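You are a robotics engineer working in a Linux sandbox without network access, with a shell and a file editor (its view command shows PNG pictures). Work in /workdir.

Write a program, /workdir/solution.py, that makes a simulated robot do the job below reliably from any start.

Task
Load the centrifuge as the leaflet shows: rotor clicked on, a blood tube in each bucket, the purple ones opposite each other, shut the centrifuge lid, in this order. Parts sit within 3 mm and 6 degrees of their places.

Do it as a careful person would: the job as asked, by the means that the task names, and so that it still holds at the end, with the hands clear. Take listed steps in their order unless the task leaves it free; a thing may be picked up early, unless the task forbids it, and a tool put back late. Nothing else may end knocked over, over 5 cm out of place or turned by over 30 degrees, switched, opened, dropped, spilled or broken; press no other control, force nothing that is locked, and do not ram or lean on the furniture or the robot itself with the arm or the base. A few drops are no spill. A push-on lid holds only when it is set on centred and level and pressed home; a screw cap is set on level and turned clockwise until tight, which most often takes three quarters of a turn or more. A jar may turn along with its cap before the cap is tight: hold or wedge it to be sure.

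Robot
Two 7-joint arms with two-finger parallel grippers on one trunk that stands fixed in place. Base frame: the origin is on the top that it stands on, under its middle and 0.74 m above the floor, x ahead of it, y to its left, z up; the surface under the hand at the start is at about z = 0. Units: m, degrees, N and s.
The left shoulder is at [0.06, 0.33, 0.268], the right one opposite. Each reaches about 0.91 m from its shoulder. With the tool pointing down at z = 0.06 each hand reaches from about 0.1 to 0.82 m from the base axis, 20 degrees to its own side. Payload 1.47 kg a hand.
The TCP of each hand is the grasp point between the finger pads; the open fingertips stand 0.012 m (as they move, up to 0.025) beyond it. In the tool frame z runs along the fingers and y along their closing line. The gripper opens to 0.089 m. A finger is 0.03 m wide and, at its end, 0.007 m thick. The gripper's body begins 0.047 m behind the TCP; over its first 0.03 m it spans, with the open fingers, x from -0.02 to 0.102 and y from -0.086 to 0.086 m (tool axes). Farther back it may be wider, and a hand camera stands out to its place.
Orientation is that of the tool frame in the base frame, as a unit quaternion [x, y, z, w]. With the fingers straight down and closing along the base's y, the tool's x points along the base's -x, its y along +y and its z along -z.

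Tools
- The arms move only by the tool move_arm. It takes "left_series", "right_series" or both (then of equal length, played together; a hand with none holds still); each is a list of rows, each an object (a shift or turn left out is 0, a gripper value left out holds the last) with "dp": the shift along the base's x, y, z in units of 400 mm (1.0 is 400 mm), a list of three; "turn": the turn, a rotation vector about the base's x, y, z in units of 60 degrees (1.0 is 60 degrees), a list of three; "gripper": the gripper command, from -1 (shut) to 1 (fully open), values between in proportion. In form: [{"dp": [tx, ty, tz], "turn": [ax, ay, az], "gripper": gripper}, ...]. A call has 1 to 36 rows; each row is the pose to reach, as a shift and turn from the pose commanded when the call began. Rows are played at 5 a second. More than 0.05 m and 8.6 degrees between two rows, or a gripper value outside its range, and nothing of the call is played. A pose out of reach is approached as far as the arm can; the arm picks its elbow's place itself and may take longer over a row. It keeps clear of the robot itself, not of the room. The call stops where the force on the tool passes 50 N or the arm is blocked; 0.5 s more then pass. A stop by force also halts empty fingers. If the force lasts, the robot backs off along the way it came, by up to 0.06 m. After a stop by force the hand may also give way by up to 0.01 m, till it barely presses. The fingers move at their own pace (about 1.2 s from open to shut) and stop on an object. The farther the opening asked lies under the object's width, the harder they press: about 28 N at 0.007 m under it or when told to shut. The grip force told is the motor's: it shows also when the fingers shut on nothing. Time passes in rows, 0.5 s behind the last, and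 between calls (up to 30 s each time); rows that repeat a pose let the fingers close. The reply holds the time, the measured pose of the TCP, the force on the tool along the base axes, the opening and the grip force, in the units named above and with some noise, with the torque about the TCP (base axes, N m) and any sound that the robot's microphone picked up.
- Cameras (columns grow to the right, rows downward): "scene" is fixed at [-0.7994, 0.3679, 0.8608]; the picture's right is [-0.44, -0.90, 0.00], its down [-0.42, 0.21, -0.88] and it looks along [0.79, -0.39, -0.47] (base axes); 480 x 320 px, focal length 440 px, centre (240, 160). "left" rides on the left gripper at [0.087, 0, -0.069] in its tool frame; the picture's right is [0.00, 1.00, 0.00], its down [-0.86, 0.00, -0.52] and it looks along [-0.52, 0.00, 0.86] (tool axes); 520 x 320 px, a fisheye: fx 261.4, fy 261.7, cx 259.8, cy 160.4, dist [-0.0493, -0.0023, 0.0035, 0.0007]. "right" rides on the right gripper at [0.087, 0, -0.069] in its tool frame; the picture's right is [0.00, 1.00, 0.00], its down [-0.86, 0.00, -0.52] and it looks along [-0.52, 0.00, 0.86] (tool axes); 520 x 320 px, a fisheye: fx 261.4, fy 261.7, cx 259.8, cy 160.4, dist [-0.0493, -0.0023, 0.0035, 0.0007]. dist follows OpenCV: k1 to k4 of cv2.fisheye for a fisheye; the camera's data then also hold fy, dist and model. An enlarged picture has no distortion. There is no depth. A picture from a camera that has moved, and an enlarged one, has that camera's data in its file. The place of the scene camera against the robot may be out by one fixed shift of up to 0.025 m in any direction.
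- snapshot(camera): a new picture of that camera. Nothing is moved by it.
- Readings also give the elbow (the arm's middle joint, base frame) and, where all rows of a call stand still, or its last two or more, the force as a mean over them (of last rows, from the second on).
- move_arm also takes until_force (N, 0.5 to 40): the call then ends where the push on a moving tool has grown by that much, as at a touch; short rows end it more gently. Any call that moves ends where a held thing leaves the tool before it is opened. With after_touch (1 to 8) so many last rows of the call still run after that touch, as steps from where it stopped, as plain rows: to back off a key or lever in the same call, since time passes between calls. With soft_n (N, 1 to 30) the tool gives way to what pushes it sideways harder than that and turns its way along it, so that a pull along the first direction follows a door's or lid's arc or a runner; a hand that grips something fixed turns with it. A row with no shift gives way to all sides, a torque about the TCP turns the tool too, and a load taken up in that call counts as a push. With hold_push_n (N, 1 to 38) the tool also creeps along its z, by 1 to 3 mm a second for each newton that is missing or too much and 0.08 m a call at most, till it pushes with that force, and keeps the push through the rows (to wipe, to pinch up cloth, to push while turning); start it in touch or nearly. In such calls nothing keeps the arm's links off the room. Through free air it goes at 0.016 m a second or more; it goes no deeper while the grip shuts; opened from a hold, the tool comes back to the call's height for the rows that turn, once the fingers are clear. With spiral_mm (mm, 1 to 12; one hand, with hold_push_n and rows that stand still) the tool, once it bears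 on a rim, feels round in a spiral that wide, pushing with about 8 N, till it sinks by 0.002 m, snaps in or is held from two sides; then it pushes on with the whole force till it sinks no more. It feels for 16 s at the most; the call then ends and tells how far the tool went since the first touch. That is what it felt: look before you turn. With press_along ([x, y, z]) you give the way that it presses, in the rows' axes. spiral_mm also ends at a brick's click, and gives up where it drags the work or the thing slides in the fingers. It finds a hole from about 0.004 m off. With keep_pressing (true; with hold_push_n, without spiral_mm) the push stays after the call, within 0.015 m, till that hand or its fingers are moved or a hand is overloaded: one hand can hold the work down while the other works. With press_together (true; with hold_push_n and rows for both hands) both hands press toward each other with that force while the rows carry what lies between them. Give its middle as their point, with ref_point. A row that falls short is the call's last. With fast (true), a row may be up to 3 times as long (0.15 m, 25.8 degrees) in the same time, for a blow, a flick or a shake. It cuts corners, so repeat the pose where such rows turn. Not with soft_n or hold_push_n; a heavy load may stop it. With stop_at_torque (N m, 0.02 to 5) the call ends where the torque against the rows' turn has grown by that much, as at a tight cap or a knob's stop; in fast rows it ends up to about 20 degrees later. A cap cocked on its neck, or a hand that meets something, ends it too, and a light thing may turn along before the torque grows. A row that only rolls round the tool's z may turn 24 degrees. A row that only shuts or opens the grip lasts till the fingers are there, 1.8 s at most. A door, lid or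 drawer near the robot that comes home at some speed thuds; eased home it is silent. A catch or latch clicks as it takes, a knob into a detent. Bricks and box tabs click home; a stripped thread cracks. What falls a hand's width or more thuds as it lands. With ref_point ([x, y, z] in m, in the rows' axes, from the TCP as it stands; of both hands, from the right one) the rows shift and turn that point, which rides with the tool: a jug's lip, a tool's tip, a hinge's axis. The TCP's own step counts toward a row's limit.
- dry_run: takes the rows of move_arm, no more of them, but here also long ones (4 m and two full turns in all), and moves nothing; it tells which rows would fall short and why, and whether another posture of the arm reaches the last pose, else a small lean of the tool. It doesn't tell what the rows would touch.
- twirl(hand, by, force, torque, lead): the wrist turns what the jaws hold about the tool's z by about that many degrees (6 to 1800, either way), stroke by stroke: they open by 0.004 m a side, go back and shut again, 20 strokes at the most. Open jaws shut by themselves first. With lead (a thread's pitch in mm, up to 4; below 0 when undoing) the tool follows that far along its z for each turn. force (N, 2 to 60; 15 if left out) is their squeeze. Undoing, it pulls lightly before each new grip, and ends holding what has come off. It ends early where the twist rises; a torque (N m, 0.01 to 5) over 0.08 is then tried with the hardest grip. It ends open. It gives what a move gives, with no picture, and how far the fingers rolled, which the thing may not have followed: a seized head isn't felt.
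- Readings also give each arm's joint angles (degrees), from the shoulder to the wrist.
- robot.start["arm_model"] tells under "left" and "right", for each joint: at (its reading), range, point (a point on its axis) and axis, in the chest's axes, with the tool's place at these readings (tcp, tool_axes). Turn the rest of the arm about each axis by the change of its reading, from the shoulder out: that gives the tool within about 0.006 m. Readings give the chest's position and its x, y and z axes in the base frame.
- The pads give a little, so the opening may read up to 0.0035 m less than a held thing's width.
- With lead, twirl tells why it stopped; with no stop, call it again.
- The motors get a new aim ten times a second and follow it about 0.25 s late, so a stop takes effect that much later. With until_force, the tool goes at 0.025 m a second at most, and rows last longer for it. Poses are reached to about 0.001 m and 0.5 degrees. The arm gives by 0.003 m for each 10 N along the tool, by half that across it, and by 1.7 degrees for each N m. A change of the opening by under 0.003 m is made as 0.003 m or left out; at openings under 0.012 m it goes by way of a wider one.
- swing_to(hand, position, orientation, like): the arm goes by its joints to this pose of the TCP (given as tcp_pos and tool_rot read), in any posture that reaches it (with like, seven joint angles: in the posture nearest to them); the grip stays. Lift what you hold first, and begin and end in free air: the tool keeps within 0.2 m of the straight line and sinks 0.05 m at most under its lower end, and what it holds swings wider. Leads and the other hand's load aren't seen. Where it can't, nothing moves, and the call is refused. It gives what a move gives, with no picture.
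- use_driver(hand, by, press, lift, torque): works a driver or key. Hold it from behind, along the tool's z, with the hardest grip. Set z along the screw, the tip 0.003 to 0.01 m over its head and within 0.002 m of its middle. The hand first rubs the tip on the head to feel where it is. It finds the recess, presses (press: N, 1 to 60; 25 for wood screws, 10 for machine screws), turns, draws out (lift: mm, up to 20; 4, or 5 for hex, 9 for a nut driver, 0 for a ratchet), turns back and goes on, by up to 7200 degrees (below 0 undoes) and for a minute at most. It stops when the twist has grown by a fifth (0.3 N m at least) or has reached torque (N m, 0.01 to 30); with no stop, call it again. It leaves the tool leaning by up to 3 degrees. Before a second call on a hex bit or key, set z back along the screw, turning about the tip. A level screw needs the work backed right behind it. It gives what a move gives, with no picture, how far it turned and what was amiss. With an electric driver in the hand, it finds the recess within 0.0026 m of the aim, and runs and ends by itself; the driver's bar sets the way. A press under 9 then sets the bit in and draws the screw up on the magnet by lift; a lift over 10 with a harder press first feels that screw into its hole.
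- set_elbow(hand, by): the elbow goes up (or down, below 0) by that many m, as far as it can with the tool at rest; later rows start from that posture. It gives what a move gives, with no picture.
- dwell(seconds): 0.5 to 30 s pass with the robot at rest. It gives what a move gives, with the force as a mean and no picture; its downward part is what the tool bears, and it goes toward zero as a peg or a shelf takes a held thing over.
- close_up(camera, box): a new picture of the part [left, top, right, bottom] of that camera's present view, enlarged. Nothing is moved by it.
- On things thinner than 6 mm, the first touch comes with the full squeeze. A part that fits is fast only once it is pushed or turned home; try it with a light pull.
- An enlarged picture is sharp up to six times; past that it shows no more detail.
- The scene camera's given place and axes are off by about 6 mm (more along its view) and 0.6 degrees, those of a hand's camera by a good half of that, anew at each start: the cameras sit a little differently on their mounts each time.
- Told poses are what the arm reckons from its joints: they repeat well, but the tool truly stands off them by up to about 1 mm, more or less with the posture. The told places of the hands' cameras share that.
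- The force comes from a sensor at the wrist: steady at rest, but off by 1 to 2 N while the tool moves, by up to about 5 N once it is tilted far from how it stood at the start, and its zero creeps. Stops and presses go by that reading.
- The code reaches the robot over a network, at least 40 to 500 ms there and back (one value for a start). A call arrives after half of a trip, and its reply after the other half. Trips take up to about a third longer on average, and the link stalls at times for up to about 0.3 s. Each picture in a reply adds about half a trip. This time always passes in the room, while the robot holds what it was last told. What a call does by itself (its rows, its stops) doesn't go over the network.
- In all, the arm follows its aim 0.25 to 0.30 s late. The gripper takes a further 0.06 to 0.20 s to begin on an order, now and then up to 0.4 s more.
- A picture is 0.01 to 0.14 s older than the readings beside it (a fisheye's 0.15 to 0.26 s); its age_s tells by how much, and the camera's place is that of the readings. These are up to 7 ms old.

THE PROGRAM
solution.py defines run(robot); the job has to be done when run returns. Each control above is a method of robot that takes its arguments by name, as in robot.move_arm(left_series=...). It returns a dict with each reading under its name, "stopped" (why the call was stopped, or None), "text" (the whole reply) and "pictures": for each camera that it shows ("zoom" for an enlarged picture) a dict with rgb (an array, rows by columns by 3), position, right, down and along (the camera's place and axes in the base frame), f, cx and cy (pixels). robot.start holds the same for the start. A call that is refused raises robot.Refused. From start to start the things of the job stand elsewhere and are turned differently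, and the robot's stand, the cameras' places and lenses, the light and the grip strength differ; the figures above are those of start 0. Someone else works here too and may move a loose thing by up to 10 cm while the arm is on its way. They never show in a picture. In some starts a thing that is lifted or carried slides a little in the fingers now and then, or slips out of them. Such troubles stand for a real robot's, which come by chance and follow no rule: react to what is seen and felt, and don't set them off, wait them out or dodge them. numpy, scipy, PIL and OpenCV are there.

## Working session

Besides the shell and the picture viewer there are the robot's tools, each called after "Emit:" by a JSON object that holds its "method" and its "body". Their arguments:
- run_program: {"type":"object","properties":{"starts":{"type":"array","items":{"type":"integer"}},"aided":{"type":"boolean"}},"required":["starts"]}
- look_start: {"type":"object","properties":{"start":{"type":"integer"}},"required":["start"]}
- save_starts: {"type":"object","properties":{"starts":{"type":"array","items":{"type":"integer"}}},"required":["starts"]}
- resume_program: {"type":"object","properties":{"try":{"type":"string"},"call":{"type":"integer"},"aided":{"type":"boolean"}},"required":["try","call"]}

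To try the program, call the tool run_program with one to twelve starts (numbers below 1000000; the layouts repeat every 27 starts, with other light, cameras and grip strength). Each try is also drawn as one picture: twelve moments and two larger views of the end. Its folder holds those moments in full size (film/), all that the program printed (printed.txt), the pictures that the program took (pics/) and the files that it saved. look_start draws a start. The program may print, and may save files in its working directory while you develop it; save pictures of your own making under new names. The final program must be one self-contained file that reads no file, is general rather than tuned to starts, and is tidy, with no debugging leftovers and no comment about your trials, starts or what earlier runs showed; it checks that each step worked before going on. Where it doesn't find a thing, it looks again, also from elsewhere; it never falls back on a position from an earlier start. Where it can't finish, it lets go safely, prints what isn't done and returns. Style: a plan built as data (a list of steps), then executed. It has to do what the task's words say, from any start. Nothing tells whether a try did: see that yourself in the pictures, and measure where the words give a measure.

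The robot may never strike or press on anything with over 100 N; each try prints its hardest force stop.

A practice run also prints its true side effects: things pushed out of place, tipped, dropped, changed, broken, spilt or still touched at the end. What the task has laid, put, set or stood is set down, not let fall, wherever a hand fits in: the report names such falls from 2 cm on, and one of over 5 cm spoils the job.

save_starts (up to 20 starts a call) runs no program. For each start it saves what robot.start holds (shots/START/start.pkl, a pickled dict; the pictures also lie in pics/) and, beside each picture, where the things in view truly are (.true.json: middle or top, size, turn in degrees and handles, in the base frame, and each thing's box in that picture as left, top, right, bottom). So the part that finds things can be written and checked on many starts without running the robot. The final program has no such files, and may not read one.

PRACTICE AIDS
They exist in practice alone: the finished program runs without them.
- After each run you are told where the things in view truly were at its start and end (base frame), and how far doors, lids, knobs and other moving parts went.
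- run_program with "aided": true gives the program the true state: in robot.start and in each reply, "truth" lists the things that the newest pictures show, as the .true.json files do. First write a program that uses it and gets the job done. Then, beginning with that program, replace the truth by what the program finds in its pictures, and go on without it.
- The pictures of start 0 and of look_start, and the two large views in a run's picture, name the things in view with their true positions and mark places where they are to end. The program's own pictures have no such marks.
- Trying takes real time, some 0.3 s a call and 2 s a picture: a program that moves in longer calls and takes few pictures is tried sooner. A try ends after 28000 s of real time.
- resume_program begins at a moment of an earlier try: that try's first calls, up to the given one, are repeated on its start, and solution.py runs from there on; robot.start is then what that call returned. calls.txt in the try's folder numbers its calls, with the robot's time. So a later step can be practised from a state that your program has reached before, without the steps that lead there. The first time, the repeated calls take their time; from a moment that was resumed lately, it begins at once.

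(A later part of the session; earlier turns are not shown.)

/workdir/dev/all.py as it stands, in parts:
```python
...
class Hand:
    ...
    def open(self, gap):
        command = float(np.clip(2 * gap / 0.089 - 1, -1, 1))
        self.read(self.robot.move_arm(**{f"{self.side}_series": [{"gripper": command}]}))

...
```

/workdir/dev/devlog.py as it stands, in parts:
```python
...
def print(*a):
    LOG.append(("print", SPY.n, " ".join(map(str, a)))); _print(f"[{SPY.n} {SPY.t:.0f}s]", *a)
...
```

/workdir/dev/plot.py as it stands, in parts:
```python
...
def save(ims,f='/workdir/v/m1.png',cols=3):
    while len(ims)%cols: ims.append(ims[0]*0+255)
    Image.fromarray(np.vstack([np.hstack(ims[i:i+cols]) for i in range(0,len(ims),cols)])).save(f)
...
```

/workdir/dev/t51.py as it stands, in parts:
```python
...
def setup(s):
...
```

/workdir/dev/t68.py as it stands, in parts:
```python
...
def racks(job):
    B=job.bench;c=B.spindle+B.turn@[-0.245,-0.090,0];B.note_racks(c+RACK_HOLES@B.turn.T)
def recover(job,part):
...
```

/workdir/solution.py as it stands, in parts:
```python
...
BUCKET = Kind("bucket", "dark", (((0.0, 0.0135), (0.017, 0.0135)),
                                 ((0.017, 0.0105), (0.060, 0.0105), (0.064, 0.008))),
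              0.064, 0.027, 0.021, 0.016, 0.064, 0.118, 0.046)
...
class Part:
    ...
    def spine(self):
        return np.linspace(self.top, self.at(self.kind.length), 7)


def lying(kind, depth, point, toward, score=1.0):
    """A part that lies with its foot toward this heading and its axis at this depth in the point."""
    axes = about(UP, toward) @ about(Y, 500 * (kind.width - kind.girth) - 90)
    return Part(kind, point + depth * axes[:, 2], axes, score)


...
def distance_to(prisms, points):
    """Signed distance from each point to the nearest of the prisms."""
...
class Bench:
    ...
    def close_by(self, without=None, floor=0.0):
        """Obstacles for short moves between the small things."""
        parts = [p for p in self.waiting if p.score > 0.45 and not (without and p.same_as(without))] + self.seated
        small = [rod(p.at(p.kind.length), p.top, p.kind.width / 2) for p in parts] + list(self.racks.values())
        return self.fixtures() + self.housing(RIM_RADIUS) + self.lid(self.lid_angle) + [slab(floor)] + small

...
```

```bash
cd /workdir/dev; cp -r src src_039; cp ../solution.py final_039.py; cat > t78.py <<'EOF'
from t68 import *
def at(mid,h): return lying(BUCKET,0.032,np.r_[mid,0.012],h)
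C=[(7,(0.322,0.010),-39),(7,(0.322,0.010),141),(19,(0.22,-0.274),-46),(19,(0.22,-0.274),134)]
for s,m,h in C[int(sys.argv[1])::2]:
    p=at(m,h);job,P=setup(s,p.kind);racks(job);t0=time.time();B=job.bench
    print(s,h,len(B.racks),np.round(distance_to(B.close_by(None,-1),p.spine[[0,3,-1]]),3),recover(job,p),f'{time.time()-t0:.0f}s',flush=True)
EOF
(timeout 400 python3 t78.py 0 > /tmp/a.txt 2>&1 & timeout 400 python3 t78.py 1 > /tmp/b.txt 2>&1; wait); cat /tmp/a.txt /tmp/b.txt; cat pics.py | head -30; ls ../runs/039_start297019/pics | wc -l;  ls ../runs/039_start297019/pics | tail -3; tail -3 ../runs/039_start297019/calls.txt
```

```text
7 -39 2 [0.009 0.01  0.019] !!unreachable 3s
19 -46 2 [0.039 0.039 0.04 ] rP-30/32:9 >142,0.06 rR45/0:11 seat-42 5s
7 141 2 [0.019 0.01  0.009] !!unreachable 3s
19 134 2 [0.04  0.039 0.039] rP-30/32:9 >142,0.06 lS-15/-10:27 lay-15 rR45/0:8 seat-42 11s
import json,glob,numpy as np,os
from PIL import Image
def pic(f):
    j=json.load(open(f[:-4]+'.json'))
    p={k:(np.array(v) if isinstance(v,list) else v) for k,v in j.items()}
    p['rgb']=np.array(Image.open(f).convert('RGB'));return p
def run_pics(run):
    """call number -> picture"""
    from lg import load
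    d,L=load(run);files=sorted(f for f in glob.glob(d+'/pics/*.png') if not os.path.basename(f).startswith('000'))
    out={};k=0
    for e in L:
        if e[0]=='call' and e[2] in('close_up','snapshot'):
            meta=list(e[5].values())[0]
            while k<len(files):
                j=json.load(open(files[k][:-4]+'.json'));k+=1
                pos=j.get('position') or j.get('camera',{}).get('position')
                if np.allclose(pos,meta['position'],atol=2e-4) and abs(j['f']-meta['f'])<0.5:
                    out[e[1]]=dict(meta,rgb=np.array(Image.open(files[k-1]).convert('RGB')),side=e[3]['camera']);break
    return out
682
995_zoom.png
997_right.json
997_right.png
997 2142.6 s snapshot
998 2143.3 s close_up
999 2150.7 s move_arm
```

```bash
cd /workdir/dev; python3 - <<'EOF'
from PIL import Image
import glob
ims=[Image.open(sorted(glob.glob(f'/workdir/runs/039_start{s}/film/*.png'))[-1]).convert('RGB') for s in (297007,297019)]
print([i.size for i in ims])
W=sum(i.size[0] for i in ims);o=Image.new('RGB',(W,ims[0].size[1]));x=0
for i in ims: o.paste(i,(x,0));x+=i.size[0]
o.save('/workdir/v/m1.png')
EOF
```

```text
[(640, 400), (640, 400)]
```

View /workdir/v/m1.png

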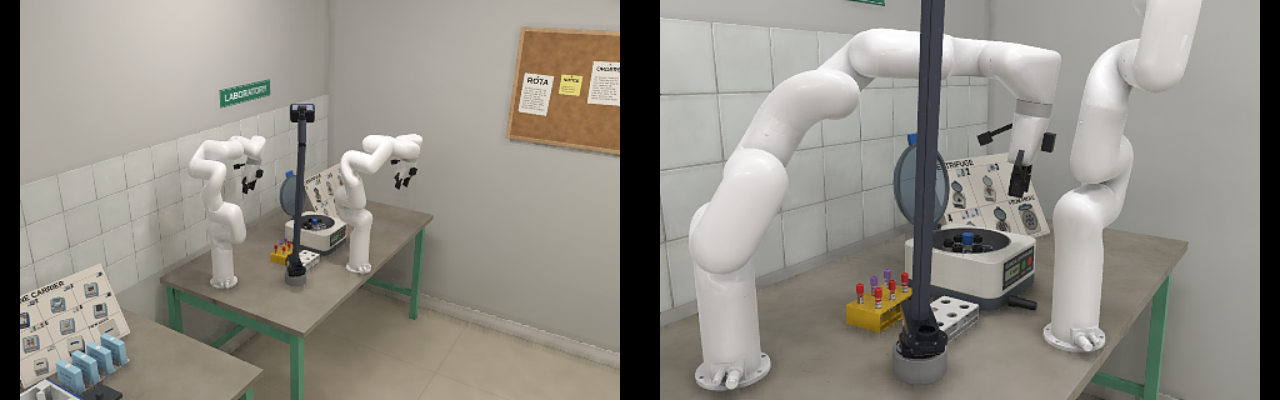

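```bash
cd /workdir; ls runs/039_start297019; ls runs/039_start297019/pics | wc -l; cat runs/039_start297019/printed.txt | tail -40; wc -l dev/src/*.py
```

```text
calls.txt
film
film.png
pics
printed.txt
solution.py
682
hang a bucket in ring 3: the bucket slipped out of the fingers
hang a bucket in ring 4: the bucket slipped out of the fingers
hang a bucket in ring 6: the fingers missed the bucket
hang a bucket in ring 6: no bucket could be taken where it seemed to be
hang a bucket in ring 6: no bucket could be taken where it seemed to be
hang a bucket in ring 6: no bucket could be taken where it seemed to be
hang a bucket in ring 6: no bucket could be taken where it seemed to be
hang a bucket in ring 6: no bucket could be taken where it seemed to be
Not done: hang a bucket in ring 6; put a red tube in bucket 2; put a red tube in bucket 3; put a red tube in bucket 5; put a red tube in bucket 6; put a purple tube in bucket 1; put a purple tube in bucket 4; shut the lid
   186 dev/src/1_base.py
   284 dev/src/2_arm.py
   581 dev/src/3_see.py
   109 dev/src/4_hand.py
   175 dev/src/5_bench.py
   250 dev/src/6_ways.py
   663 dev/src/7_job.py
  2248 total
```

```bash
cd /workdir/dev; cat src/7_job.py
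```

```text
# ---------------------------------------------------------------- the job
# Where a part is tried that will not go in: shifts along the pads and across them.
FEELS = np.array([(0, 0), (0, 0), (4, 0), (-4, 0), (0, 4), (0, -4), (8, 0), (-8, 0)]) / 1000


class Job:
    """Both hands at the bench, and the steps that they can carry out."""

    def __init__(self, robot):
        self.robot = robot
        self.hands = [Hand(robot, side) for side in ("left", "right")]
        self.bench = None
        self.last_hand = None
        self.cells = self.unseen = None
        self.visits = []         # the numbers of the vantages that have been looked from
        self.failures = []       # place and tool turn of each look or grasp that came to nothing
        self.raisable = {}       # for spots to lay a part on: whether it can be raised from there
        self.in_doubt = False    # whether the seat at hand may be filled already

    def other(self, hand):
        return self.hands[1 - self.hands.index(hand)]

    @property
    def workers(self):
        """The hands that reach the centrifuge."""
        return [hand for hand in self.hands if hand.spindle is not None]

    # ------------------------------------------------------------ getting about
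    def column(self, hand):
        """Balls that cover what an arm cannot move out of the way."""
        return hand.balls()[:(hand.linkage.balls[:, 0] <= 1).sum()]

    def far_space(self, hand, other=None):
        prisms = self.bench.from_afar() if self.bench else MAST + [slab(0.4)]
        other = self.other(hand).balls() if other is None else other
        return Space(hand.linkage, np.array(prisms), other, max(hand.gap, 0.03), hand.load)

    def near_space(self, hand, gap, prisms):
        return Space(hand.linkage, np.array(prisms), self.column(self.other(hand)), gap, precise=True)

    def shunned(self, place):
        """The sides from which something has failed at this place."""
        return [turn[:, 0] for where, turn in self.failures if apart(where, place) < 0.02]

    def check_load(self, hand):
        """Raise if the fingers have lost what they held."""
        where = hand.held
        hand.open(0.0)
        if hand.gap < where.kind.girth - 0.005:
            hand.load, self.in_doubt = None, True
            self.miss(where, 0.2)
            raise Trouble(f"the {where.kind.name} slipped out of the fingers")

    def check_move(self, hand):
        """Raise if the last move was stopped."""
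        reason = hand.stopped
        if reason and hand.load:
            self.check_load(hand)
        if reason:
            raise Trouble(reason)

    def swing(self, hand, posture):
        """Go to a posture; with a load in short stretches, if the robot refuses the whole. False if it still does."""
        for count in (1, 4) if hand.load else (1,):
            for stop in np.linspace(hand.posture, posture, count + 1)[1:]:
                if not hand.swing(stop):
                    break
                self.check_move(hand)
            else:
                return True
        hand.bar((hand.posture + stop) / 2)
        return False

    def go(self, hand, goal):
        for _ in range(4):
            route = self.far_space(hand).route(hand.posture, goal, hand.barred)
            if route is None:
                break
            postures = [p for a, b in zip([hand.posture, *route], route) for p in legs(hand.linkage, a, b)]
            if all(self.swing(hand, posture) for posture in postures):
                return
        hand.bar(goal)
        raise Trouble(f"no free way for the {hand.side} arm")

    def make_way(self, hand, postures):
        """Raise the other arm out of the way if it is near where this one is going."""
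        idle = self.other(hand)
        wanted = hand.balls(np.vstack([np.linspace(hand.posture, postures[0], 4)[1:], postures]), 2)
        now = idle.distance(idle.posture, wanted)[0]
        if now > 0.1:
            return
        space, parks = self.far_space(idle), raised_postures(idle)
        rooms = space.clearance(parks)
        distances, places = idle.distance(parks, wanted), idle.linkage.tool(parks)[0]
        from_bowl, stretch = (np.linalg.norm((places - p)[:, :2], axis=1)
                              for p in (self.bench.spindle, idle.linkage.shoulder))
        merits = (3 * np.minimum(distances, 0.12) + np.minimum(distances, 0.2) + 6 * np.minimum(rooms, 0.05)
                  + 0.4 * np.minimum(from_bowl, 0.5) - 0.4 * np.maximum(stretch - 0.35, 0)
                  - 0.04 * np.abs(parks - idle.posture).max(1) - (rooms <= 0.02))
        for best in np.argsort(-merits)[:4]:
            better = rooms[best] > 0.02 and distances[best] > now + 0.02
            if better and space.route(idle.posture, parks[best], idle.barred):
                return self.go(idle, parks[best])

    def approach(self, hand, postures):
        """Bring the hand to the first of the postures, with all of them free of the other arm."""
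        self.make_way(hand, postures)
        if hand.distance(postures, self.other(hand).balls()).min() < 0.004:
            hand.bar(postures[0])
            raise Trouble("the other arm is in the way")
        self.go(hand, postures[0])
        self.last_hand = hand

    # ------------------------------------------------------------ finding things
    def find_centrifuge(self):
        views = [View(self.robot.start["pictures"][hand.side]) for hand in self.hands]
        found = [spot_bowl(view) for view in views]
        for hand, roll in [(hand, roll) for roll in (0.0, 2.0, -2.0, 1.0, -1.0) for hand in self.hands]:
            if max(score for _, score in found) > 0.55:
                break
            self.go(hand, np.r_[hand.posture[:6], roll])
            views.append(hand.look())
            found.append(spot_bowl(views[-1]))
        spindle, score = max(found, key=lambda f: f[1])
        if score < 0.45:
            raise Trouble("the centrifuge is not in sight")
        self.bench = Bench(spindle, spot_heading(views, spindle))

    def measure_with(self, hand):
        """Picture the bowl from four sides, which also trues this hand's camera."""
        bench = self.bench
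        bowl = bench.spindle + RIM_Z * UP
        postures = rolls_over(hand, self.far_space(hand, self.column(self.other(hand))), bowl)
        if postures is None:
            raise Trouble("the bowl is out of reach")
        self.approach(hand, postures)
        pictures = []
        for posture in postures:
            if not pictures or self.swing(hand, posture):
                pictures.append(hand.zoom(bowl, 0.15).picture)
        fix, spindle, degrees, share = fit_centrifuge(pictures, bench.spindle, bench.degrees)
        if share < 0.4:
            raise Trouble("the bowl does not look as it should")
        hand.fix, hand.spindle = fix, spindle
        hand.white = housing_white([View(p, fix) for p in pictures], spindle)
        if len(self.workers) == 1:
            bench.spindle, bench.degrees = spindle, degrees

    def measure_centrifuge(self):
        for hand in 2 * sorted(self.hands, key=lambda h: apart(h.linkage.shoulder, self.bench.spindle)):
            try:
                if hand.spindle is None:
                    self.measure_with(hand)
            except Trouble as trouble:
                print(f"measuring with the {hand.side} hand: {trouble}")
        if not self.workers:
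            raise Trouble("no hand reaches the centrifuge")

    def in_plain_view(self, view, parts, balls=None):
        """Those of the parts that would show in a wide picture if they were real, and are no known fallen part."""
        bench, screens = self.bench, self.bench.screens()
        balls = np.vstack([h.balls() for h in self.hands]) if balls is None else balls
        fallen = np.array([(*point, p.kind.width / 2) for p in bench.waiting if p.fallen for point in p.spine])

        def visible(part):
            points = np.array([part.top, part.at(0.02), part.at(0.05)])
            clear = in_sight(view.place, points, screens, 70) & past_balls(view.place, points, balls)
            beyond = view.on_level(view.project(points[:2]), 0.0)
            return (bench.covers(part.top) and clear[:2].all() and (clear[2] or part.kind is not BUCKET)
                    and past_balls(view.place, beyond, fallen.reshape(-1, 4)).any())

        return [part for part in parts if visible(part)]

    def survey(self, view, balls=None):
        """Bring the list of the parts that stand and wait up to date with a wide picture. Gives the new ones."""
        bench, screens, new = self.bench, self.bench.screens(), []
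        shown = coverage(view, self.cells, screens)
        bench_light = np.median(view.value("light", self.cells[shown > 0])) if shown.any() else np.inf
        for kind in STOCK:
            found = self.in_plain_view(view, spot_standing(view, kind, kind.rest_z), balls)
            for part in found if kind is BUCKET else ():
                part.score *= 1 - 0.75 * like_a_hole(view, part, bench_light)
            for known in [part for part in bench.waiting if part.kind is kind and not part.fallen]:
                twin = min(found, key=lambda p: apart(p.top, known.top), default=None)
                if twin and apart(twin.top, known.top) < min(0.024, twin.doubt + known.doubt):
                    found.remove(twin)
                    known.score = max(known.score, twin.score)
                    if twin.doubt < known.doubt:
                        known.top, known.doubt = twin.top, twin.doubt
                elif coverage(view, known.top[None], screens)[0] > 0.7 and self.in_plain_view(view, [known], balls):
                    known.score -= 0.3
            new += found
        bench.waiting = [part for part in bench.waiting + new if part.score > 0.15]
        bench.note_racks(spot_holes(view))
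        self.unseen *= 1 - 0.85 * shown
        return new

    def hunt(self, hand, view, kind):
        """Look closely at what may be a fallen part of this kind in the hand's last wide picture."""
        bench, found = self.bench, []
        guesses = [] if kind in (ROTOR, None) else self.in_plain_view(view, spot_lying(view, kind, 0.0))
        for _ in range(3):
            if not guesses:
                break
            middle = guesses[0].at(kind.length / 2)
            seen, share = fit_fallen(hand.zoom(middle, 0.08), guesses[0], 0.02, hand.gap, bench.supports)
            guesses = [p for p in guesses if apart(p.at(kind.length / 2), middle) > 0.04]
            if share > 0.55 and seen.fallen:
                found = [p for p in found if not p.same_as(seen)] + [replace(seen, score=1.0)]
                bench.waiting = found + [p for p in bench.waiting if p.kind is not kind
                                         or all(apart(p.top, new.top) > 0.1 for new in found)]
                guesses = self.in_plain_view(view, guesses)

    def miss(self, part, spread):
        """A part has gone from its place: look near there first."""
        self.unseen += 3 * np.exp(-0.5 * (np.linalg.norm((self.cells - part.top)[:, :2], axis=1) / spread) ** 2)

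    @cached_property
    def vantages(self):
        """Postures to look from: hand, posture, and how well each cell shows from there."""
        found, screens = [], self.bench.screens()
        for hand in self.hands:
            poses = [(level(hand.linkage.shoulder, z) + radius * compass(bearing), tool_down(bearing + yaw, 15))
                     for bearing in np.arange(-150.0, 151.0, 25.0) for yaw in (0, 75, -75, 130, -130)
                     for radius, z in ((0.24, 0.33), (0.4, 0.33), (0.55, 0.27))]
            places, turns = (np.array(column) for column in zip(*poses))
            postures, holds = hand.linkage.solve(places, turns)
            holds &= self.far_space(hand, self.column(self.other(hand))).clearance(postures) > 0.04
            found += [(hand, q, coverage(hand.view_from(p, r), self.cells, screens))
                      for q, p, r in zip(postures[holds], places[holds], turns[holds])]
        return found

    def search(self, missing=None):
        """Picture the part of the bench that has been seen least, and hunt there for a missing kind."""
        def merit(number):
            hand, posture, shown = self.vantages[number]
            effort = np.abs(posture - hand.posture).max() + 1.5 * (hand is not self.last_hand)
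            return shown @ self.unseen / (1 + 0.12 * effort) * 0.2 ** self.visits.count(number)

        self.visits.append(max(range(len(self.vantages)), key=merit))
        hand, posture, _ = self.vantages[self.visits[-1]]
        self.approach(hand, posture[None])
        view = hand.look()
        if not any(part.kind is missing and part.score > 0.9 for part in self.survey(view)):
            self.hunt(hand, view, missing)

    def survey_bench(self):
        bench = self.bench
        self.cells = bench.cells()
        self.unseen = np.where(np.linalg.norm(self.cells - bench.spindle, axis=1) < 0.5, 1.0, 0.2)
        for hand in self.hands:
            at_start = [h.balls(np.radians(self.robot.start[f"{h.side}_joint angles"])) for h in self.hands]
            self.survey(View(hand.lens, hand.fix, hand.white), np.vstack(at_start))
        for _ in range(6):
            sure = [part.kind for part in bench.waiting if part.score > 0.62]
            if all(sure.count(kind) >= count for kind, count in STOCK.items()):
                break
            self.search()

    # ------------------------------------------------------------ taking a part
    def room_to_take(self, hand, part, grips):
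        floor = min(grips.floor, part.kind.rest_z - part.kind.grip_depth - 0.012)
        return self.near_space(hand, grips.gap(part.kind), self.bench.close_by(part, floor))

    def plan_grasp(self, part, number, grips):
        """The best way to take this part such that the same hand can bring it on."""
        best = Way()
        for lean, hand in product(grips.leans, self.workers):
            extra = abs(lean) / 16 + 0.8 * (hand is not self.last_hand)
            if extra >= best.cost:
                continue
            space = self.room_to_take(hand, part, grips)
            runs = (runs_to_standing if part.upright else runs_to_lying)(part, lean, grips)
            way = way_to_take(hand, space, part, runs, grips, extra, self.shunned(part.top))
            if way.cost < best.cost:
                way.cost += self.cost_onward(hand, gripped(part, way.places[2], way.turns[2]), number, grips)
                best = cheapest([best, way])
        return best if best.cost < grips.highest_cost else Way()

    def plan_push(self, part):
        """The best way to shove a part on the bench to where it can be taken."""
        shoves = self.bench.shoves(part) if part.spine[:, 2].min() < 0.025 else []
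        spaces = [(hand, self.room_to_take(hand, part, PUSHING)) for hand in self.workers if shoves]
        return cheapest(way_to_take(hand, space, part, runs_to_push(shoves, space), PUSHING, 0, self.shunned(part.top))
< truncated lines 285-333 >
...rasp(p, number, grips) for p in some)
                way = next(filter(None, ways), None)
                if way:
                    return way
            self.search(kind)
        raise Fruitless(f"no {kind.name} found within reach")

    def examine(self, hand, part):
        """The part as a close picture shows it, or None if it is not there."""
        kind = part.kind
        if part.fallen:
            view = hand.zoom(part.at(kind.length / 2), 0.08)
            seen, share = fit_fallen(view, part, 0.04, hand.gap, self.bench.supports)
            return replace(seen, score=1.0) if share > 0.5 else None
        view = hand.zoom(part.at(0.02), 0.08 if kind is ROTOR else 0.05)
        seen, share = fit_upright(view, part, 0.03, hand.gap)
        if share <= (0.75 if kind is BUCKET and not is_dark(view, seen) else 0.5):
            return None
        return replace(settle_height(view, seen, hand.gap) if kind is BUCKET else seen, score=1.0, doubt=0.003)

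    def lose(self, hand, part, view):
        """A part was not where it seemed to be: see whether it has fallen, and look near by first."""
        self.failures.append((part.top, hand.turn))
        if part.score > 0.75:
            self.miss(part, 0.08)
        self.hunt(hand, view, part.kind)

    def take(self, kind, number):
        """Go to a part, see that it and the room around it are as planned, and pick it up."""
        bench = self.bench
        for _ in range(8):
            way = self.choose(kind, number)
            hand, part = way.hand, replace(way.goal)
            hand.open(way.grips.gap(kind))
            self.approach(hand, way.postures)
            view = hand.look()
            self.survey(view)
            seen = self.examine(hand, part)
            bench.forget(part)
            if seen is None:
                self.lose(hand, part, view)
                continue
            bench.forget(seen)
            shift = seen.at(kind.length / 2) - part.at(kind.length / 2)
            as_planned = np.linalg.norm(shift) < 0.012 and seen.axes[:, 2] @ part.axes[:, 2] > 0.996
            room = self.room_to_take(hand, seen, way.grips).hand_room(way.places + shift, way.turns).min()
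            if not as_planned or room < 0.6 * way.grips.least_room:
                bench.waiting.append(seen)
            elif not hand.reaches(way.places + shift):
                hand.bar(way.postures[2])
                bench.waiting.append(seen)
            elif way.grips is PUSHING:
                self.shove(hand, seen, way.places + shift)
            else:
                self.grasp(hand, seen, way.places + shift, way.grips)
                return hand
        raise Fruitless(f"no {kind.name} could be taken where it seemed to be")

    def shove(self, hand, part, places):
        """Slide a part along the bench with shut fingers, gently, and look where it has got to."""
        over, *stops, clear = places
        hand.slide(over)
        for stop in stops:
            if not hand.slide(stop, step=0.002, until_force=5):
                break
        hand.slide(level(hand.place, clear[2]))
        hand.open(USUAL.gap(part.kind))
        self.failures.append((part.top, hand.turn))
        self.miss(replace(part, top=hand.place), 0.1)
        self.hunt(hand, hand.look(), part.kind)

    def grasp(self, hand, part, places, grips):
        kind = part.kind
        over, near, at, *retreat = places
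        hand.slide(over)
        hand.slide(near, at, step=0.005, until_force=6)
        if np.linalg.norm(hand.place - at) < 0.004:
            hand.open(0.0)
        if not kind.girth - 0.005 < hand.gap < kind.width + 0.003:
            hand.open(grips.gap(kind))
            hand.slide(near, over)
            view = hand.look()
            self.survey(view)
            self.lose(hand, part, view)
            raise Trouble(f"the fingers missed the {kind.name}")
        hand.load = gripped(part, hand.place, hand.turn)
        if grips is USUAL and not part.fallen:
            self.bench.vacated.append(part)
        hand.slide(*retreat)
        self.check_move(hand)

    # ------------------------------------------------------------ putting a part in its place
    def examine_load(self, hand, wary):
        """See how the part lies in the fingers now."""
        view = hand.zoom(hand.held.at(0.03), 0.07 if hand.load.kind is ROTOR else 0.05)
        seen, share = fit_held(view, hand.load.carried(view.tool_place, view.tool_turn), hand.gap, wary)
        if share > (0.8 if seen.kind in TUBES else 0.5):
            hand.load = in_tool_frame(seen, view.tool_place, view.tool_turn)

    def sink(self, hand, bottom_z):
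        """Push the held part down while it gets on, giving way to edges. True if it gets there."""
        entered_z, stalls = bottom_z + hand.load.kind.plunge - 0.01, 0
        while stalls < 3 and hand.place[2] > bottom_z + 0.007:
            before = hand.place[2]
            target = entered_z if before > entered_z + 0.004 else bottom_z - 0.012
            hand.slide(level(hand.aim[0], target), step=0.004, until_force=8 + 2 * stalls, soft_n=3)
            stalls += hand.place[2] > before - 0.002
        self.check_load(hand)
        return hand.place[2] < bottom_z + 0.012

    def lower(self, hand, way):
        """Lower the held part into its place until it bears, feeling around if it meets an edge."""
        kind, place, clear_z = hand.load.kind, way.goal, way.places[0, 2]
        axes = way.turns[0] @ hand.load.axes
        for misses, feel in enumerate(FEELS):
            self.examine_load(hand, misses > 0)
            turn = axes @ hand.load.axes.T
            if turn[:, 2] @ way.turns[0, :, 2] < np.cos(np.radians(9)):
                raise Trouble(f"the {kind.name} has tipped in the fingers")
            at = place.top - turn @ hand.load.top + feel @ [np.cross(turn[:, 1], UP), turn[:, 1]]
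            hand.slide(level(at, clear_z), turn=turn)
            self.check_move(hand)
            if self.sink(hand, at[2]):
                return
            entered = hand.place[2] < at[2] + kind.plunge - 0.006
            if not hand.slide(level(hand.aim[0], clear_z), step=0.005, until_force=8) and entered:
                self.sink(hand, at[2])       # it is wedged in its place, and settles once it is let go
                return
        self.failures.append((place.top, hand.turn))
        raise Trouble(f"the {kind.name} did not go into its place")

    def let_go(self, hand, height):
        hand.open(narrow_gap(hand.load.kind))
        hand.load = None
        hand.slide(level(hand.place, height))

    def set_down(self, hand):
        """Put the held part on a spot that has become free, to be taken anew."""
        way = self.plan_standing(hand, hand.load) or self.plan_laying(hand, hand.load)
        if not way:
            return self.let_down(hand)
        self.approach(hand, way.postures)
        self.lower(hand, way)
        self.let_go(hand, way.places[0, 2])
        self.bench.waiting.append(way.goal)

    def let_down(self, hand):
        """Lower the held part on a free spot until it touches, whichever way it hangs, and let go."""
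        kind, plain = hand.load.kind, Part(BUCKET, 0.01 * UP, tool_down(0))
        way = cheapest(self.plan_placing(hand, plain, spot, 0.16) for spot in self.bench.standing_spots(BUCKET))
        if not way:
            raise Trouble(f"there is no place to set the {kind.name} down")
        self.approach(hand, way.postures)
        hand.slide(level(hand.place, 0.02), step=0.005, until_force=4)
        self.let_go(hand, way.places[0, 2])
        self.miss(way.goal, 0.08)

    def click_on(self, hand):
        """Press the rotor down until it snaps on, then try it with a light pull."""
        for force in (30, 38):
            hand.slide(hand.place - 0.028 * UP, step=0.001, until_force=force)
            snapped = hand.clicked
            hand.slide(hand.place)
            pressed = hand.place
            hand.slide(pressed + 0.008 * UP, step=0.001, until_force=5)
            fast = hand.place[2] < pressed[2] + 0.004
            hand.slide(pressed)
            if snapped or fast:
                return
        hand.slide(hand.place + 0.08 * UP)
        raise Trouble("the rotor did not snap on")

    def check_seat(self, hand, seat):
        """Look whether the part sits in its seat, and note it if it does."""
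        kind = seat.kind
        view = hand.zoom(seat.at(0.02), 0.075 if kind is ROTOR else 0.04)
        seen, share = fit_upright(view, seat, 0.006, hand.gap)
        if share < 0.5 or apart(seen.top, seat.top) > 0.0045:
            self.failures.append((seat.top, hand.turn))
            return False
        if kind is ROTOR:
            self.bench.rotor_degrees = self.bench.degrees + wrap(heading(seen.axes[:, 0]) - self.bench.degrees, 60)
        self.bench.seated.append(seat)
        self.in_doubt = False
        return True

    def look_again(self, kind, number):
        """With empty hands, look at a seat from another side."""
        for hand in self.hands:
            if hand.load:
                self.set_down(hand)
        load = Part(kind, 0.01 * UP, tool_down(0))
        way = cheapest(self.plan_seating(hand, load, number) for hand in self.workers)
        if not way:
            return False
        way.hand.open(0.05)
        self.approach(way.hand, way.postures[:1])
        return self.check_seat(way.hand, way.goal)

    def fetch(self, kind, number):
        """Get a part into a hand that can seat it, setting it down in between if need be."""
        for _ in range(4):
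            hand = next((h for h in self.hands if h.load), None) or self.take(kind, number)
            way = self.plan_seating(hand, hand.load, number)
            if way:
                self.approach(hand, way.postures)
                return hand, way
            self.set_down(hand)
        raise Trouble(f"the {kind.name} cannot be brought to its seat")

    def load(self, kind, number):
        if self.in_doubt and self.look_again(kind, number):
            return
        hand, way = self.fetch(kind, number)
        self.lower(hand, way)
        if kind is ROTOR:
            self.click_on(hand)
        self.in_doubt = True
        self.let_go(hand, 0.215)
        if not self.check_seat(hand, way.goal):
            raise Trouble(f"the {kind.name} is not seen in its seat")

    # ------------------------------------------------------------ the lid, and the end
    def plan_shutting(self, hand):
        bench = self.bench
        bench.spindle = hand.spindle
        fixed = bench.fixtures() + [slab(0.0), bench.box(0 * UP, (0, 0, 0.05), (0.12, 0.145, 0.055))]
        spaces = [self.near_space(hand, 0.075, fixed + bench.lid(angle, spare=0.012)) for angle in LID_ANGLES]
        return way_to_shut(hand, spaces, bench)

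    def lid_angle(self, hand, expected):
        """The lid's angle as a close picture shows it; a wide one if it is not as expected."""
        angle = spot_lid(hand.zoom(self.bench.tab(expected), 0.06), self.bench)
        return spot_lid(hand.look(), self.bench) if angle is None else angle

    def ease_lid(self, hand, way, opening):
        """Take the lid by the sides of its tab and bring it down. True if the latch was heard."""
        bench = self.bench
        leans = Slerp(LID_ANGLES[::-1], Rotation.from_matrix(way.turns[-2:0:-1]))
        angles = opening - (opening - 4) * np.sin(np.linspace(0, np.pi / 2, 31)) ** 2
        poses = [(tab_grip(bench, a, r), r) for a, r in zip(angles, leans(angles).as_matrix())]
        (at, turn), heard = poses[0], False
        hand.slide(at - 0.06 * turn[:, 2], turn=turn)
        if hand.slide(at, step=0.005, until_force=6):
            hand.open(TAB_WIDTH - 0.003)
            hand.follow(poses[1:])
            heard = hand.clicked
        if not hand.stopped and not heard:
            hand.slide(way.places[-2] - 0.004 * UP, turn=way.turns[-2], step=0.001, until_force=12)
            heard = hand.clicked
        hand.open(0.075)
        hand.slide(hand.place - 0.09 * hand.turn[:, 2])
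        return heard

    def press_lid(self, hand, way):
        """Press on the tab of the lowered lid with shut fingers. True if the latch was heard."""
        hand.open(0.0)
        hand.slide(way.places[-1], turn=way.turns[-1])
        hand.slide(way.places[-2] - 0.01 * UP, step=0.004, until_force=25)
        heard = hand.clicked
        hand.slide(way.places[-1])
        return heard

    def shut_lid(self):
        bench = self.bench
        way = cheapest(self.plan_shutting(hand) for hand in self.workers)
        if not way:
            raise Trouble("the lid is out of reach")
        hand = way.hand
        bench.spindle = hand.spindle
        hand.open(0.075)
        self.approach(hand, way.postures)
        angle, latched = self.lid_angle(hand, bench.lid_angle), False
        if angle is None or angle > 20:
            latched = self.ease_lid(hand, way, min(angle or LID_OPEN, LID_OPEN))
            angle = self.lid_angle(hand, 0.0)
        if not latched and (angle is None or angle <= 20):
            latched = self.press_lid(hand, way)
            angle = self.lid_angle(hand, 0.0)
        if not (latched if angle is None else angle < (8 if latched else 3)):
            raise Trouble("the lid is not shut")
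        bench.lid_angle = 0.0

    def stand_clear(self):
        """Set down what is still held and raise both hands."""
        for hand in self.hands:
            if hand.load:
                self.set_down(hand)
            if hand.place[2] < 0.28:
                hand.slide(level(hand.place, 0.3), step=0.005, until_force=10)


@dataclass(frozen=True)
class Step:
    words: str
    action: callable
    arguments: tuple = ()


PLAN = [
    Step("find the centrifuge", Job.find_centrifuge),
    Step("measure the centrifuge", Job.measure_centrifuge),
    Step("look for the parts", Job.survey_bench),
    Step("click the rotor on", Job.load, (ROTOR, 0)),
    *(Step(f"hang a bucket in ring {n + 1}", Job.load, (BUCKET, n)) for n in range(6)),
    *(Step(f"put a red tube in bucket {n + 1}", Job.load, (RED, n)) for n in (1, 2, 4, 5)),
    *(Step(f"put a purple tube in bucket {n + 1}", Job.load, (PURPLE, n)) for n in (0, 3)),
    Step("shut the lid", Job.shut_lid),
    Step("take the hands away", Job.stand_clear),
]


def carry_out(job, step, attempts=14):
    while attempts > 0:
        try:
            step.action(job, *step.arguments)
            return True
        except (Trouble, ValueError, job.robot.Refused) as trouble:
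            print(f"{step.words}: {trouble}")
            attempts -= getattr(trouble, "weight", 1)
    return False


def run(robot):
    job = Job(robot)
    for index, step in enumerate(PLAN):
        if not carry_out(job, step):
            carry_out(job, PLAN[-1])
            print("Not done: " + "; ".join(later.words for later in PLAN[index:-1] or [step]))
            return
    print("The centrifuge is loaded and shut.")
```

```bash
cd /workdir/dev; sed -n 280,336p src/7_job.py; cat src/5_bench.py
```

```text
    def plan_push(self, part):
        """The best way to shove a part on the bench to where it can be taken."""
        shoves = self.bench.shoves(part) if part.spine[:, 2].min() < 0.025 else []
        spaces = [(hand, self.room_to_take(hand, part, PUSHING)) for hand in self.workers if shoves]
        return cheapest(way_to_take(hand, space, part, runs_to_push(shoves, space), PUSHING, 0, self.shunned(part.top))
                        for hand, space in spaces)

    def cost_onward(self, hand, load, number, grips):
        """What it takes to seat the load or, after an unusual grip, to put it where it is easier to take."""
        cost = self.plan_seating(hand, load, number).cost
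        if cost == np.inf and grips is not USUAL:
            cost = 10 + self.plan_standing(hand, load).cost
        if cost == np.inf and grips is SHIFTING:
            cost = 20 + self.plan_laying(hand, load).cost
        return cost

    def plan_placing(self, hand, load, place, clear_z):
        space = self.near_space(hand, narrow_gap(load.kind), self.bench.close_by())
        return way_to_seat(hand, space, load, place, clear_z, self.shunned(place.top))

    def plan_seating(self, hand, load, number):
        seat = self.bench.seat(load.kind, number, hand.spindle)
        return self.plan_placing(hand, load, seat, 0.162) if by_the_head(load) else Way()

    def plan_standing(self, hand, load):
        return cheapest(self.plan_placing(hand, load, spot, 0.115) for spot in self.bench.standing_spots(load.kind))

    def plan_laying(self, hand, load):
        """A way to lay the load down such that it can be taken by its head and raised."""
        for spot in self.bench.lying_spots(load.kind):
            way, key = self.plan_placing(hand, load, spot, 0.115), (spot.kind, *spot.top)
            if way and key not in self.raisable:
                self.raisable[key] = self.plan_grasp(spot, 0, RAISING).cost < 20
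            if way and self.raisable[key]:
                return way
        return Way()

    def choose(self, kind, number):
        """The way to a waiting part of this kind, easy ones first. Looks around if there is none."""
        def trust(part):
            return min(part.score, 0.7) - 0.1 * len(self.shunned(part.top))

        for looks in range(12):
            parts = [p for p in self.bench.waiting if p.kind is kind and trust(p) >= (0.55 if looks < 3 else 0)]
            parts.sort(key=lambda p: 0.2 * apart(p.top, self.last_hand.linkage.shoulder) - trust(p))
            down = [p for p in parts if not p.upright]
            sure, likely, faint = ([p for p in parts if p.upright and low < p.score <= high]
                                   for low, high in ((0.75, np.inf), (0.55, 0.75), (0.0, 0.55)))
            stuck = [p for p in sure + down if p.fallen and len(self.shunned(p.top)) > 1]
            loose = down + [p for p in sure if p.fallen or (kind is BUCKET and looks > 3)]
            for grips, some in ((PUSHING, stuck), (USUAL, sure), (AWKWARD, sure),
                                (AWKWARD, map(self.bench.at_best, sure)), (RAISING, down), (SHIFTING, down),
                                (PUSHING, loose), (USUAL, likely + faint), (AWKWARD, likely)):
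                ways = (self.plan_push(p) if grips is PUSHING else self.plan_grasp(p, number, grips) for p in some)
                way = next(filter(None, ways), None)
                if way:
                    return way
# ---------------------------------------------------------------- model of the bench
def slab(z):
    return prism((0, 0, z - 0.5), (3, 3, 0.5))


def rack_around(holes, z):
    """The rack of this height that has at least five of its holes at these places, or None."""
    holes, corner = [level(hole, 0.0) for hole in holes], RACK_HOLES[-1]
    poses = [((a + b) / 2, about(UP, heading(a - b) + side * heading(corner))) for a, b in combinations(holes, 2)
             for side in (-1, 1) if abs(apart(a, b) - 2 * np.linalg.norm(corner)) < 0.008]
    misses = [np.sort(cdist(middle + RACK_HOLES @ axes.T, holes).min(1))[4] for middle, axes in poses]
    if min(misses, default=1.0) > 0.007:
        return None
    middle, axes = poses[np.argmin(misses)]
    return prism(level(middle, z / 2), (*RACK_HALF, z / 2), axes=axes)


class Bench:
    """The centrifuge with what stands around it, the parts that wait and those that are in."""

    def __init__(self, spindle, degrees):
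        self.spindle, self.degrees = spindle, degrees
        self.lid_angle = LID_OPEN
        self.rotor_degrees = None
        self.waiting, self.seated, self.vacated = [], [], []
        self.racks = {}          # those that have been found, by their heights

    @property
    def turn(self):
        return about(UP, self.degrees)

    def box(self, origin, centre, half, corner=0.0, tilt=0.0, hole=-1.0):
        """An obstacle in the centrifuge's frame, tilted backward about a line through origin."""
        axes = self.turn @ about(X, -tilt)
        return prism(self.spindle + self.turn @ origin + axes @ centre, half, corner, axes, hole)

    def housing(self, hole=-1.0):
        """A block round the bowl, and a front that stands out with two round corners."""
        z, r = RIM_Z / 2, HOUSING_CORNER
        corners = [self.box(0 * UP, (s * (HOUSING_SIDE - r), HOUSING_FRONT + r, z), (r, r, z), r) for s in (-1, 1)]
        return corners + [self.box(0 * UP, (0, 0, z), (HOUSING_SIDE, HOUSING_BACK, z), r, hole=hole),
                          self.box(0 * UP, (0, HOUSING_FRONT + 0.017, z), (HOUSING_SIDE - r, 0.018, z))]

    def lid(self, degrees, spare=0.0):
        """The lid at this angle; with some edge to spare, without its tab."""
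        discs = [self.box(HINGE, (0, -HINGE[1], z), (r - spare, r - spare, h), r - spare, degrees)
                 for z, r, h in ((0.003, LID_RADIUS, 0.011), (0.022, 0.095, 0.014))]
        tab = self.box(HINGE, (0, -TAB_REACH, 0.002), (TAB_WIDTH / 2, 0.013, 0.007), tilt=degrees)
        return discs if spare else discs + [tab]

    def leaflet(self, behind=0.0):
        """The room beside the centrifuge in which the leaflet leans."""
        return self.box(np.array([0.375, 0.02 + behind, 0.0]), (0, 0.1, 0.165), (0.245, 0.1, 0.165), tilt=24)

    def fixtures(self):
        walls = [self.box(0 * UP, (0, WALL_BEHIND + 0.5, 0), (3, 0.5, 3)),
                 self.box(0 * UP, (WALL_BESIDE + 0.5, 0, 0), (0.5, 3, 3))]
        return MAST + KEEP_OUT + walls + [self.leaflet()]

    def from_afar(self):
        """Obstacles for long moves, which pass over all small things."""
        full_bowl = rod(self.spindle, self.spindle + 0.15 * UP, 0.06)
        return self.fixtures() + self.housing() + self.lid(self.lid_angle) + [slab(0.09), full_bowl]

    def note_racks(self, bucket_holes):
        tubes = [p.top for p in self.waiting + self.vacated if p.kind in TUBES and p.score > 0.6 and not p.fallen]
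        for z, holes in ((BUCKET_RACK_Z, bucket_holes), (TUBE_RACK_Z, tubes)):
            rack = rack_around(holes, z)
            if rack is not None:
                self.racks[z] = rack

    def close_by(self, without=None, floor=0.0):
        """Obstacles for short moves between the small things."""
        parts = [p for p in self.waiting if p.score > 0.45 and not (without and p.same_as(without))] + self.seated
        small = [rod(p.at(p.kind.length), p.top, p.kind.width / 2) for p in parts] + list(self.racks.values())
        return self.fixtures() + self.housing(RIM_RADIUS) + self.lid(self.lid_angle) + [slab(floor)] + small

    def at_best(self, part):
        """The part where it would have most room, within the doubt about its place."""
        tops = part.top + min(part.doubt, 0.01) * compass(np.arange(0.0, 360.0, 45))
        return replace(part, top=tops[distance_to(self.close_by(part, -1.0), tops).argmax()])

    def forget(self, part):
        self.waiting = [p for p in self.waiting if not p.same_as(part)]

    def supports(self, place):
        """The heights on which a fallen part may rest at this place."""
        low = level(place, 0.02)
        if distance_to(self.housing(), low) < 0:
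            return []
        gaps = {z: distance_to([rack], low) for z, rack in self.racks.items()}
        return [0.0] * all(gap > 0 for gap in gaps.values()) + [z for z, gap in gaps.items() if gap < 0.006]

    def shoves(self, part):
        """Start, end and cost of each straight push that slides a part on the bench more into the open."""
        prisms, radius = self.close_by(part, -1.0) + self.housing(), part.kind.width / 2
        spine, found = level(part.spine, radius), []
        for way, length in product(compass(np.arange(0.0, 360.0, 7.5)), (0.06, 0.1, 0.14)):
            rooms = distance_to(prisms, spine + np.linspace(0, length, 8)[:, None, None] * way).min(1)
            free = rooms.min() > min(rooms[0], radius) - 0.003 and self.covers(spine[3] + length * way, 0.06)
            if free and rooms[-1] > min(rooms[0] + 0.012, 0.04):
                behind = ((spine[3] - spine) @ way).max() + radius + 0.019
                found.append((spine[3] - behind * way, spine[3] + (length - 0.03) * way,
                              100 * max(0.06 - rooms[-1], 0) + 20 * length))
        return sorted(found, key=lambda shove: shove[2])[::1 + len(found) // 20]

    def standing_spots(self, kind):
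        """Places that parts were taken from and where one of this kind can stand."""
        former = {ROTOR: (ROTOR,), BUCKET: (ROTOR, BUCKET)}.get(kind, TUBES)
        spots = [Part(kind, level(p.top, kind.rest_z), np.eye(3), 1.0, 0.003)
                 for p in self.vacated if p.kind in former]
        return [spot for spot in spots if self.is_free(spot)]

    def lying_spots(self, kind):
        """Ways for a bucket or a tube to lie where something has stood on the bare bench."""
        if kind is ROTOR:
            return []
        spots = [lying(kind, kind.length / 2, level(p.top, kind.width / 2 + 0.006), toward)
                 for p in self.vacated if p.top[2] < RACKED_Z - 0.003 for toward in np.arange(0.0, 360.0, 45)]
        prisms = self.close_by(floor=-1.0)
        return [spot for spot in spots if distance_to(prisms, spot.spine).min() > kind.width]

    def is_free(self, spot):
        return all(apart(point, spot.top) > 2 * spot.kind.width for p in self.waiting for point in p.spine)

    def screens(self):
        """What hides the bench from a camera."""
        return MAST + self.housing() + self.lid(self.lid_angle) + [self.leaflet(0.09)]

    def covers(self, points, edge=0.0):
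        local = (points - self.spindle) @ self.turn
        return (np.abs(local[..., 0]) < 0.7 - edge) & (np.abs(local[..., 1] - 0.025) < 0.41 - edge)

    def cells(self):
        """Spots that cover the bench."""
        grid = np.array([(x, y, 0.05) for x in np.arange(-0.65, 0.66, 0.05) for y in np.arange(-0.35, 0.41, 0.05)])
        spots = self.spindle + grid @ self.turn.T
        return spots[distance_to(self.screens(), spots) > 0.01]

    def seat(self, kind, number, spindle):
        """The part as it sits in the end. The seats count from the one along the hinge."""
        if kind is ROTOR:
            return Part(kind, level(spindle, kind.seat_z), self.turn)
        ring = spindle + RING_PITCH * compass(np.float64(self.rotor_degrees + 60 * number))
        return Part(kind, level(ring, kind.seat_z), np.eye(3))

    def tab(self, degrees, reach=TAB_REACH):
        return self.spindle + self.turn @ (HINGE + about(X, -degrees) @ [0, -reach, 0.002])


def in_sight(eye, points, prisms, samples):
    """Which points can be seen from the eye past the prisms."""
    rays = points[:, None] + np.linspace(0, 0.9, samples)[:, None] * (eye - points)[:, None]
    return distance_to(prisms, rays).min(1) > 0.004


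def past_balls(eye, points, balls):
    """Which points can be seen from the eye past the balls."""
    balls = balls[np.linalg.norm(balls[:, :3] - eye, axis=1) > 0.05]
    lengths, rays = np.linalg.norm(points - eye, axis=1), unit(points - eye)
    along = np.clip(rays @ (balls[:, :3] - eye).T, 0, lengths[:, None])
    misses = np.linalg.norm(eye + along[..., None] * rays[:, None] - balls[:, :3], axis=2)
    return (misses > balls[:, 3] + 0.003).all(1)


def coverage(view, cells, screens):
    """How well a wide picture shows each of the cells, from 0 to 1."""
    pixels = view.project(cells)
    worth = np.clip((0.75 - np.linalg.norm(cells - view.place, axis=1)) / 0.35, 0, 1) * view.shows(pixels)
    worth[(pixels[:, 1] > 0.62 * view.size[1]) & (np.abs(pixels[:, 0] - view.centre[0]) > 40)] = 0
    if worth.any():
        worth[worth > 0] *= in_sight(view.place, cells[worth > 0], screens, 14)
    return worth
```

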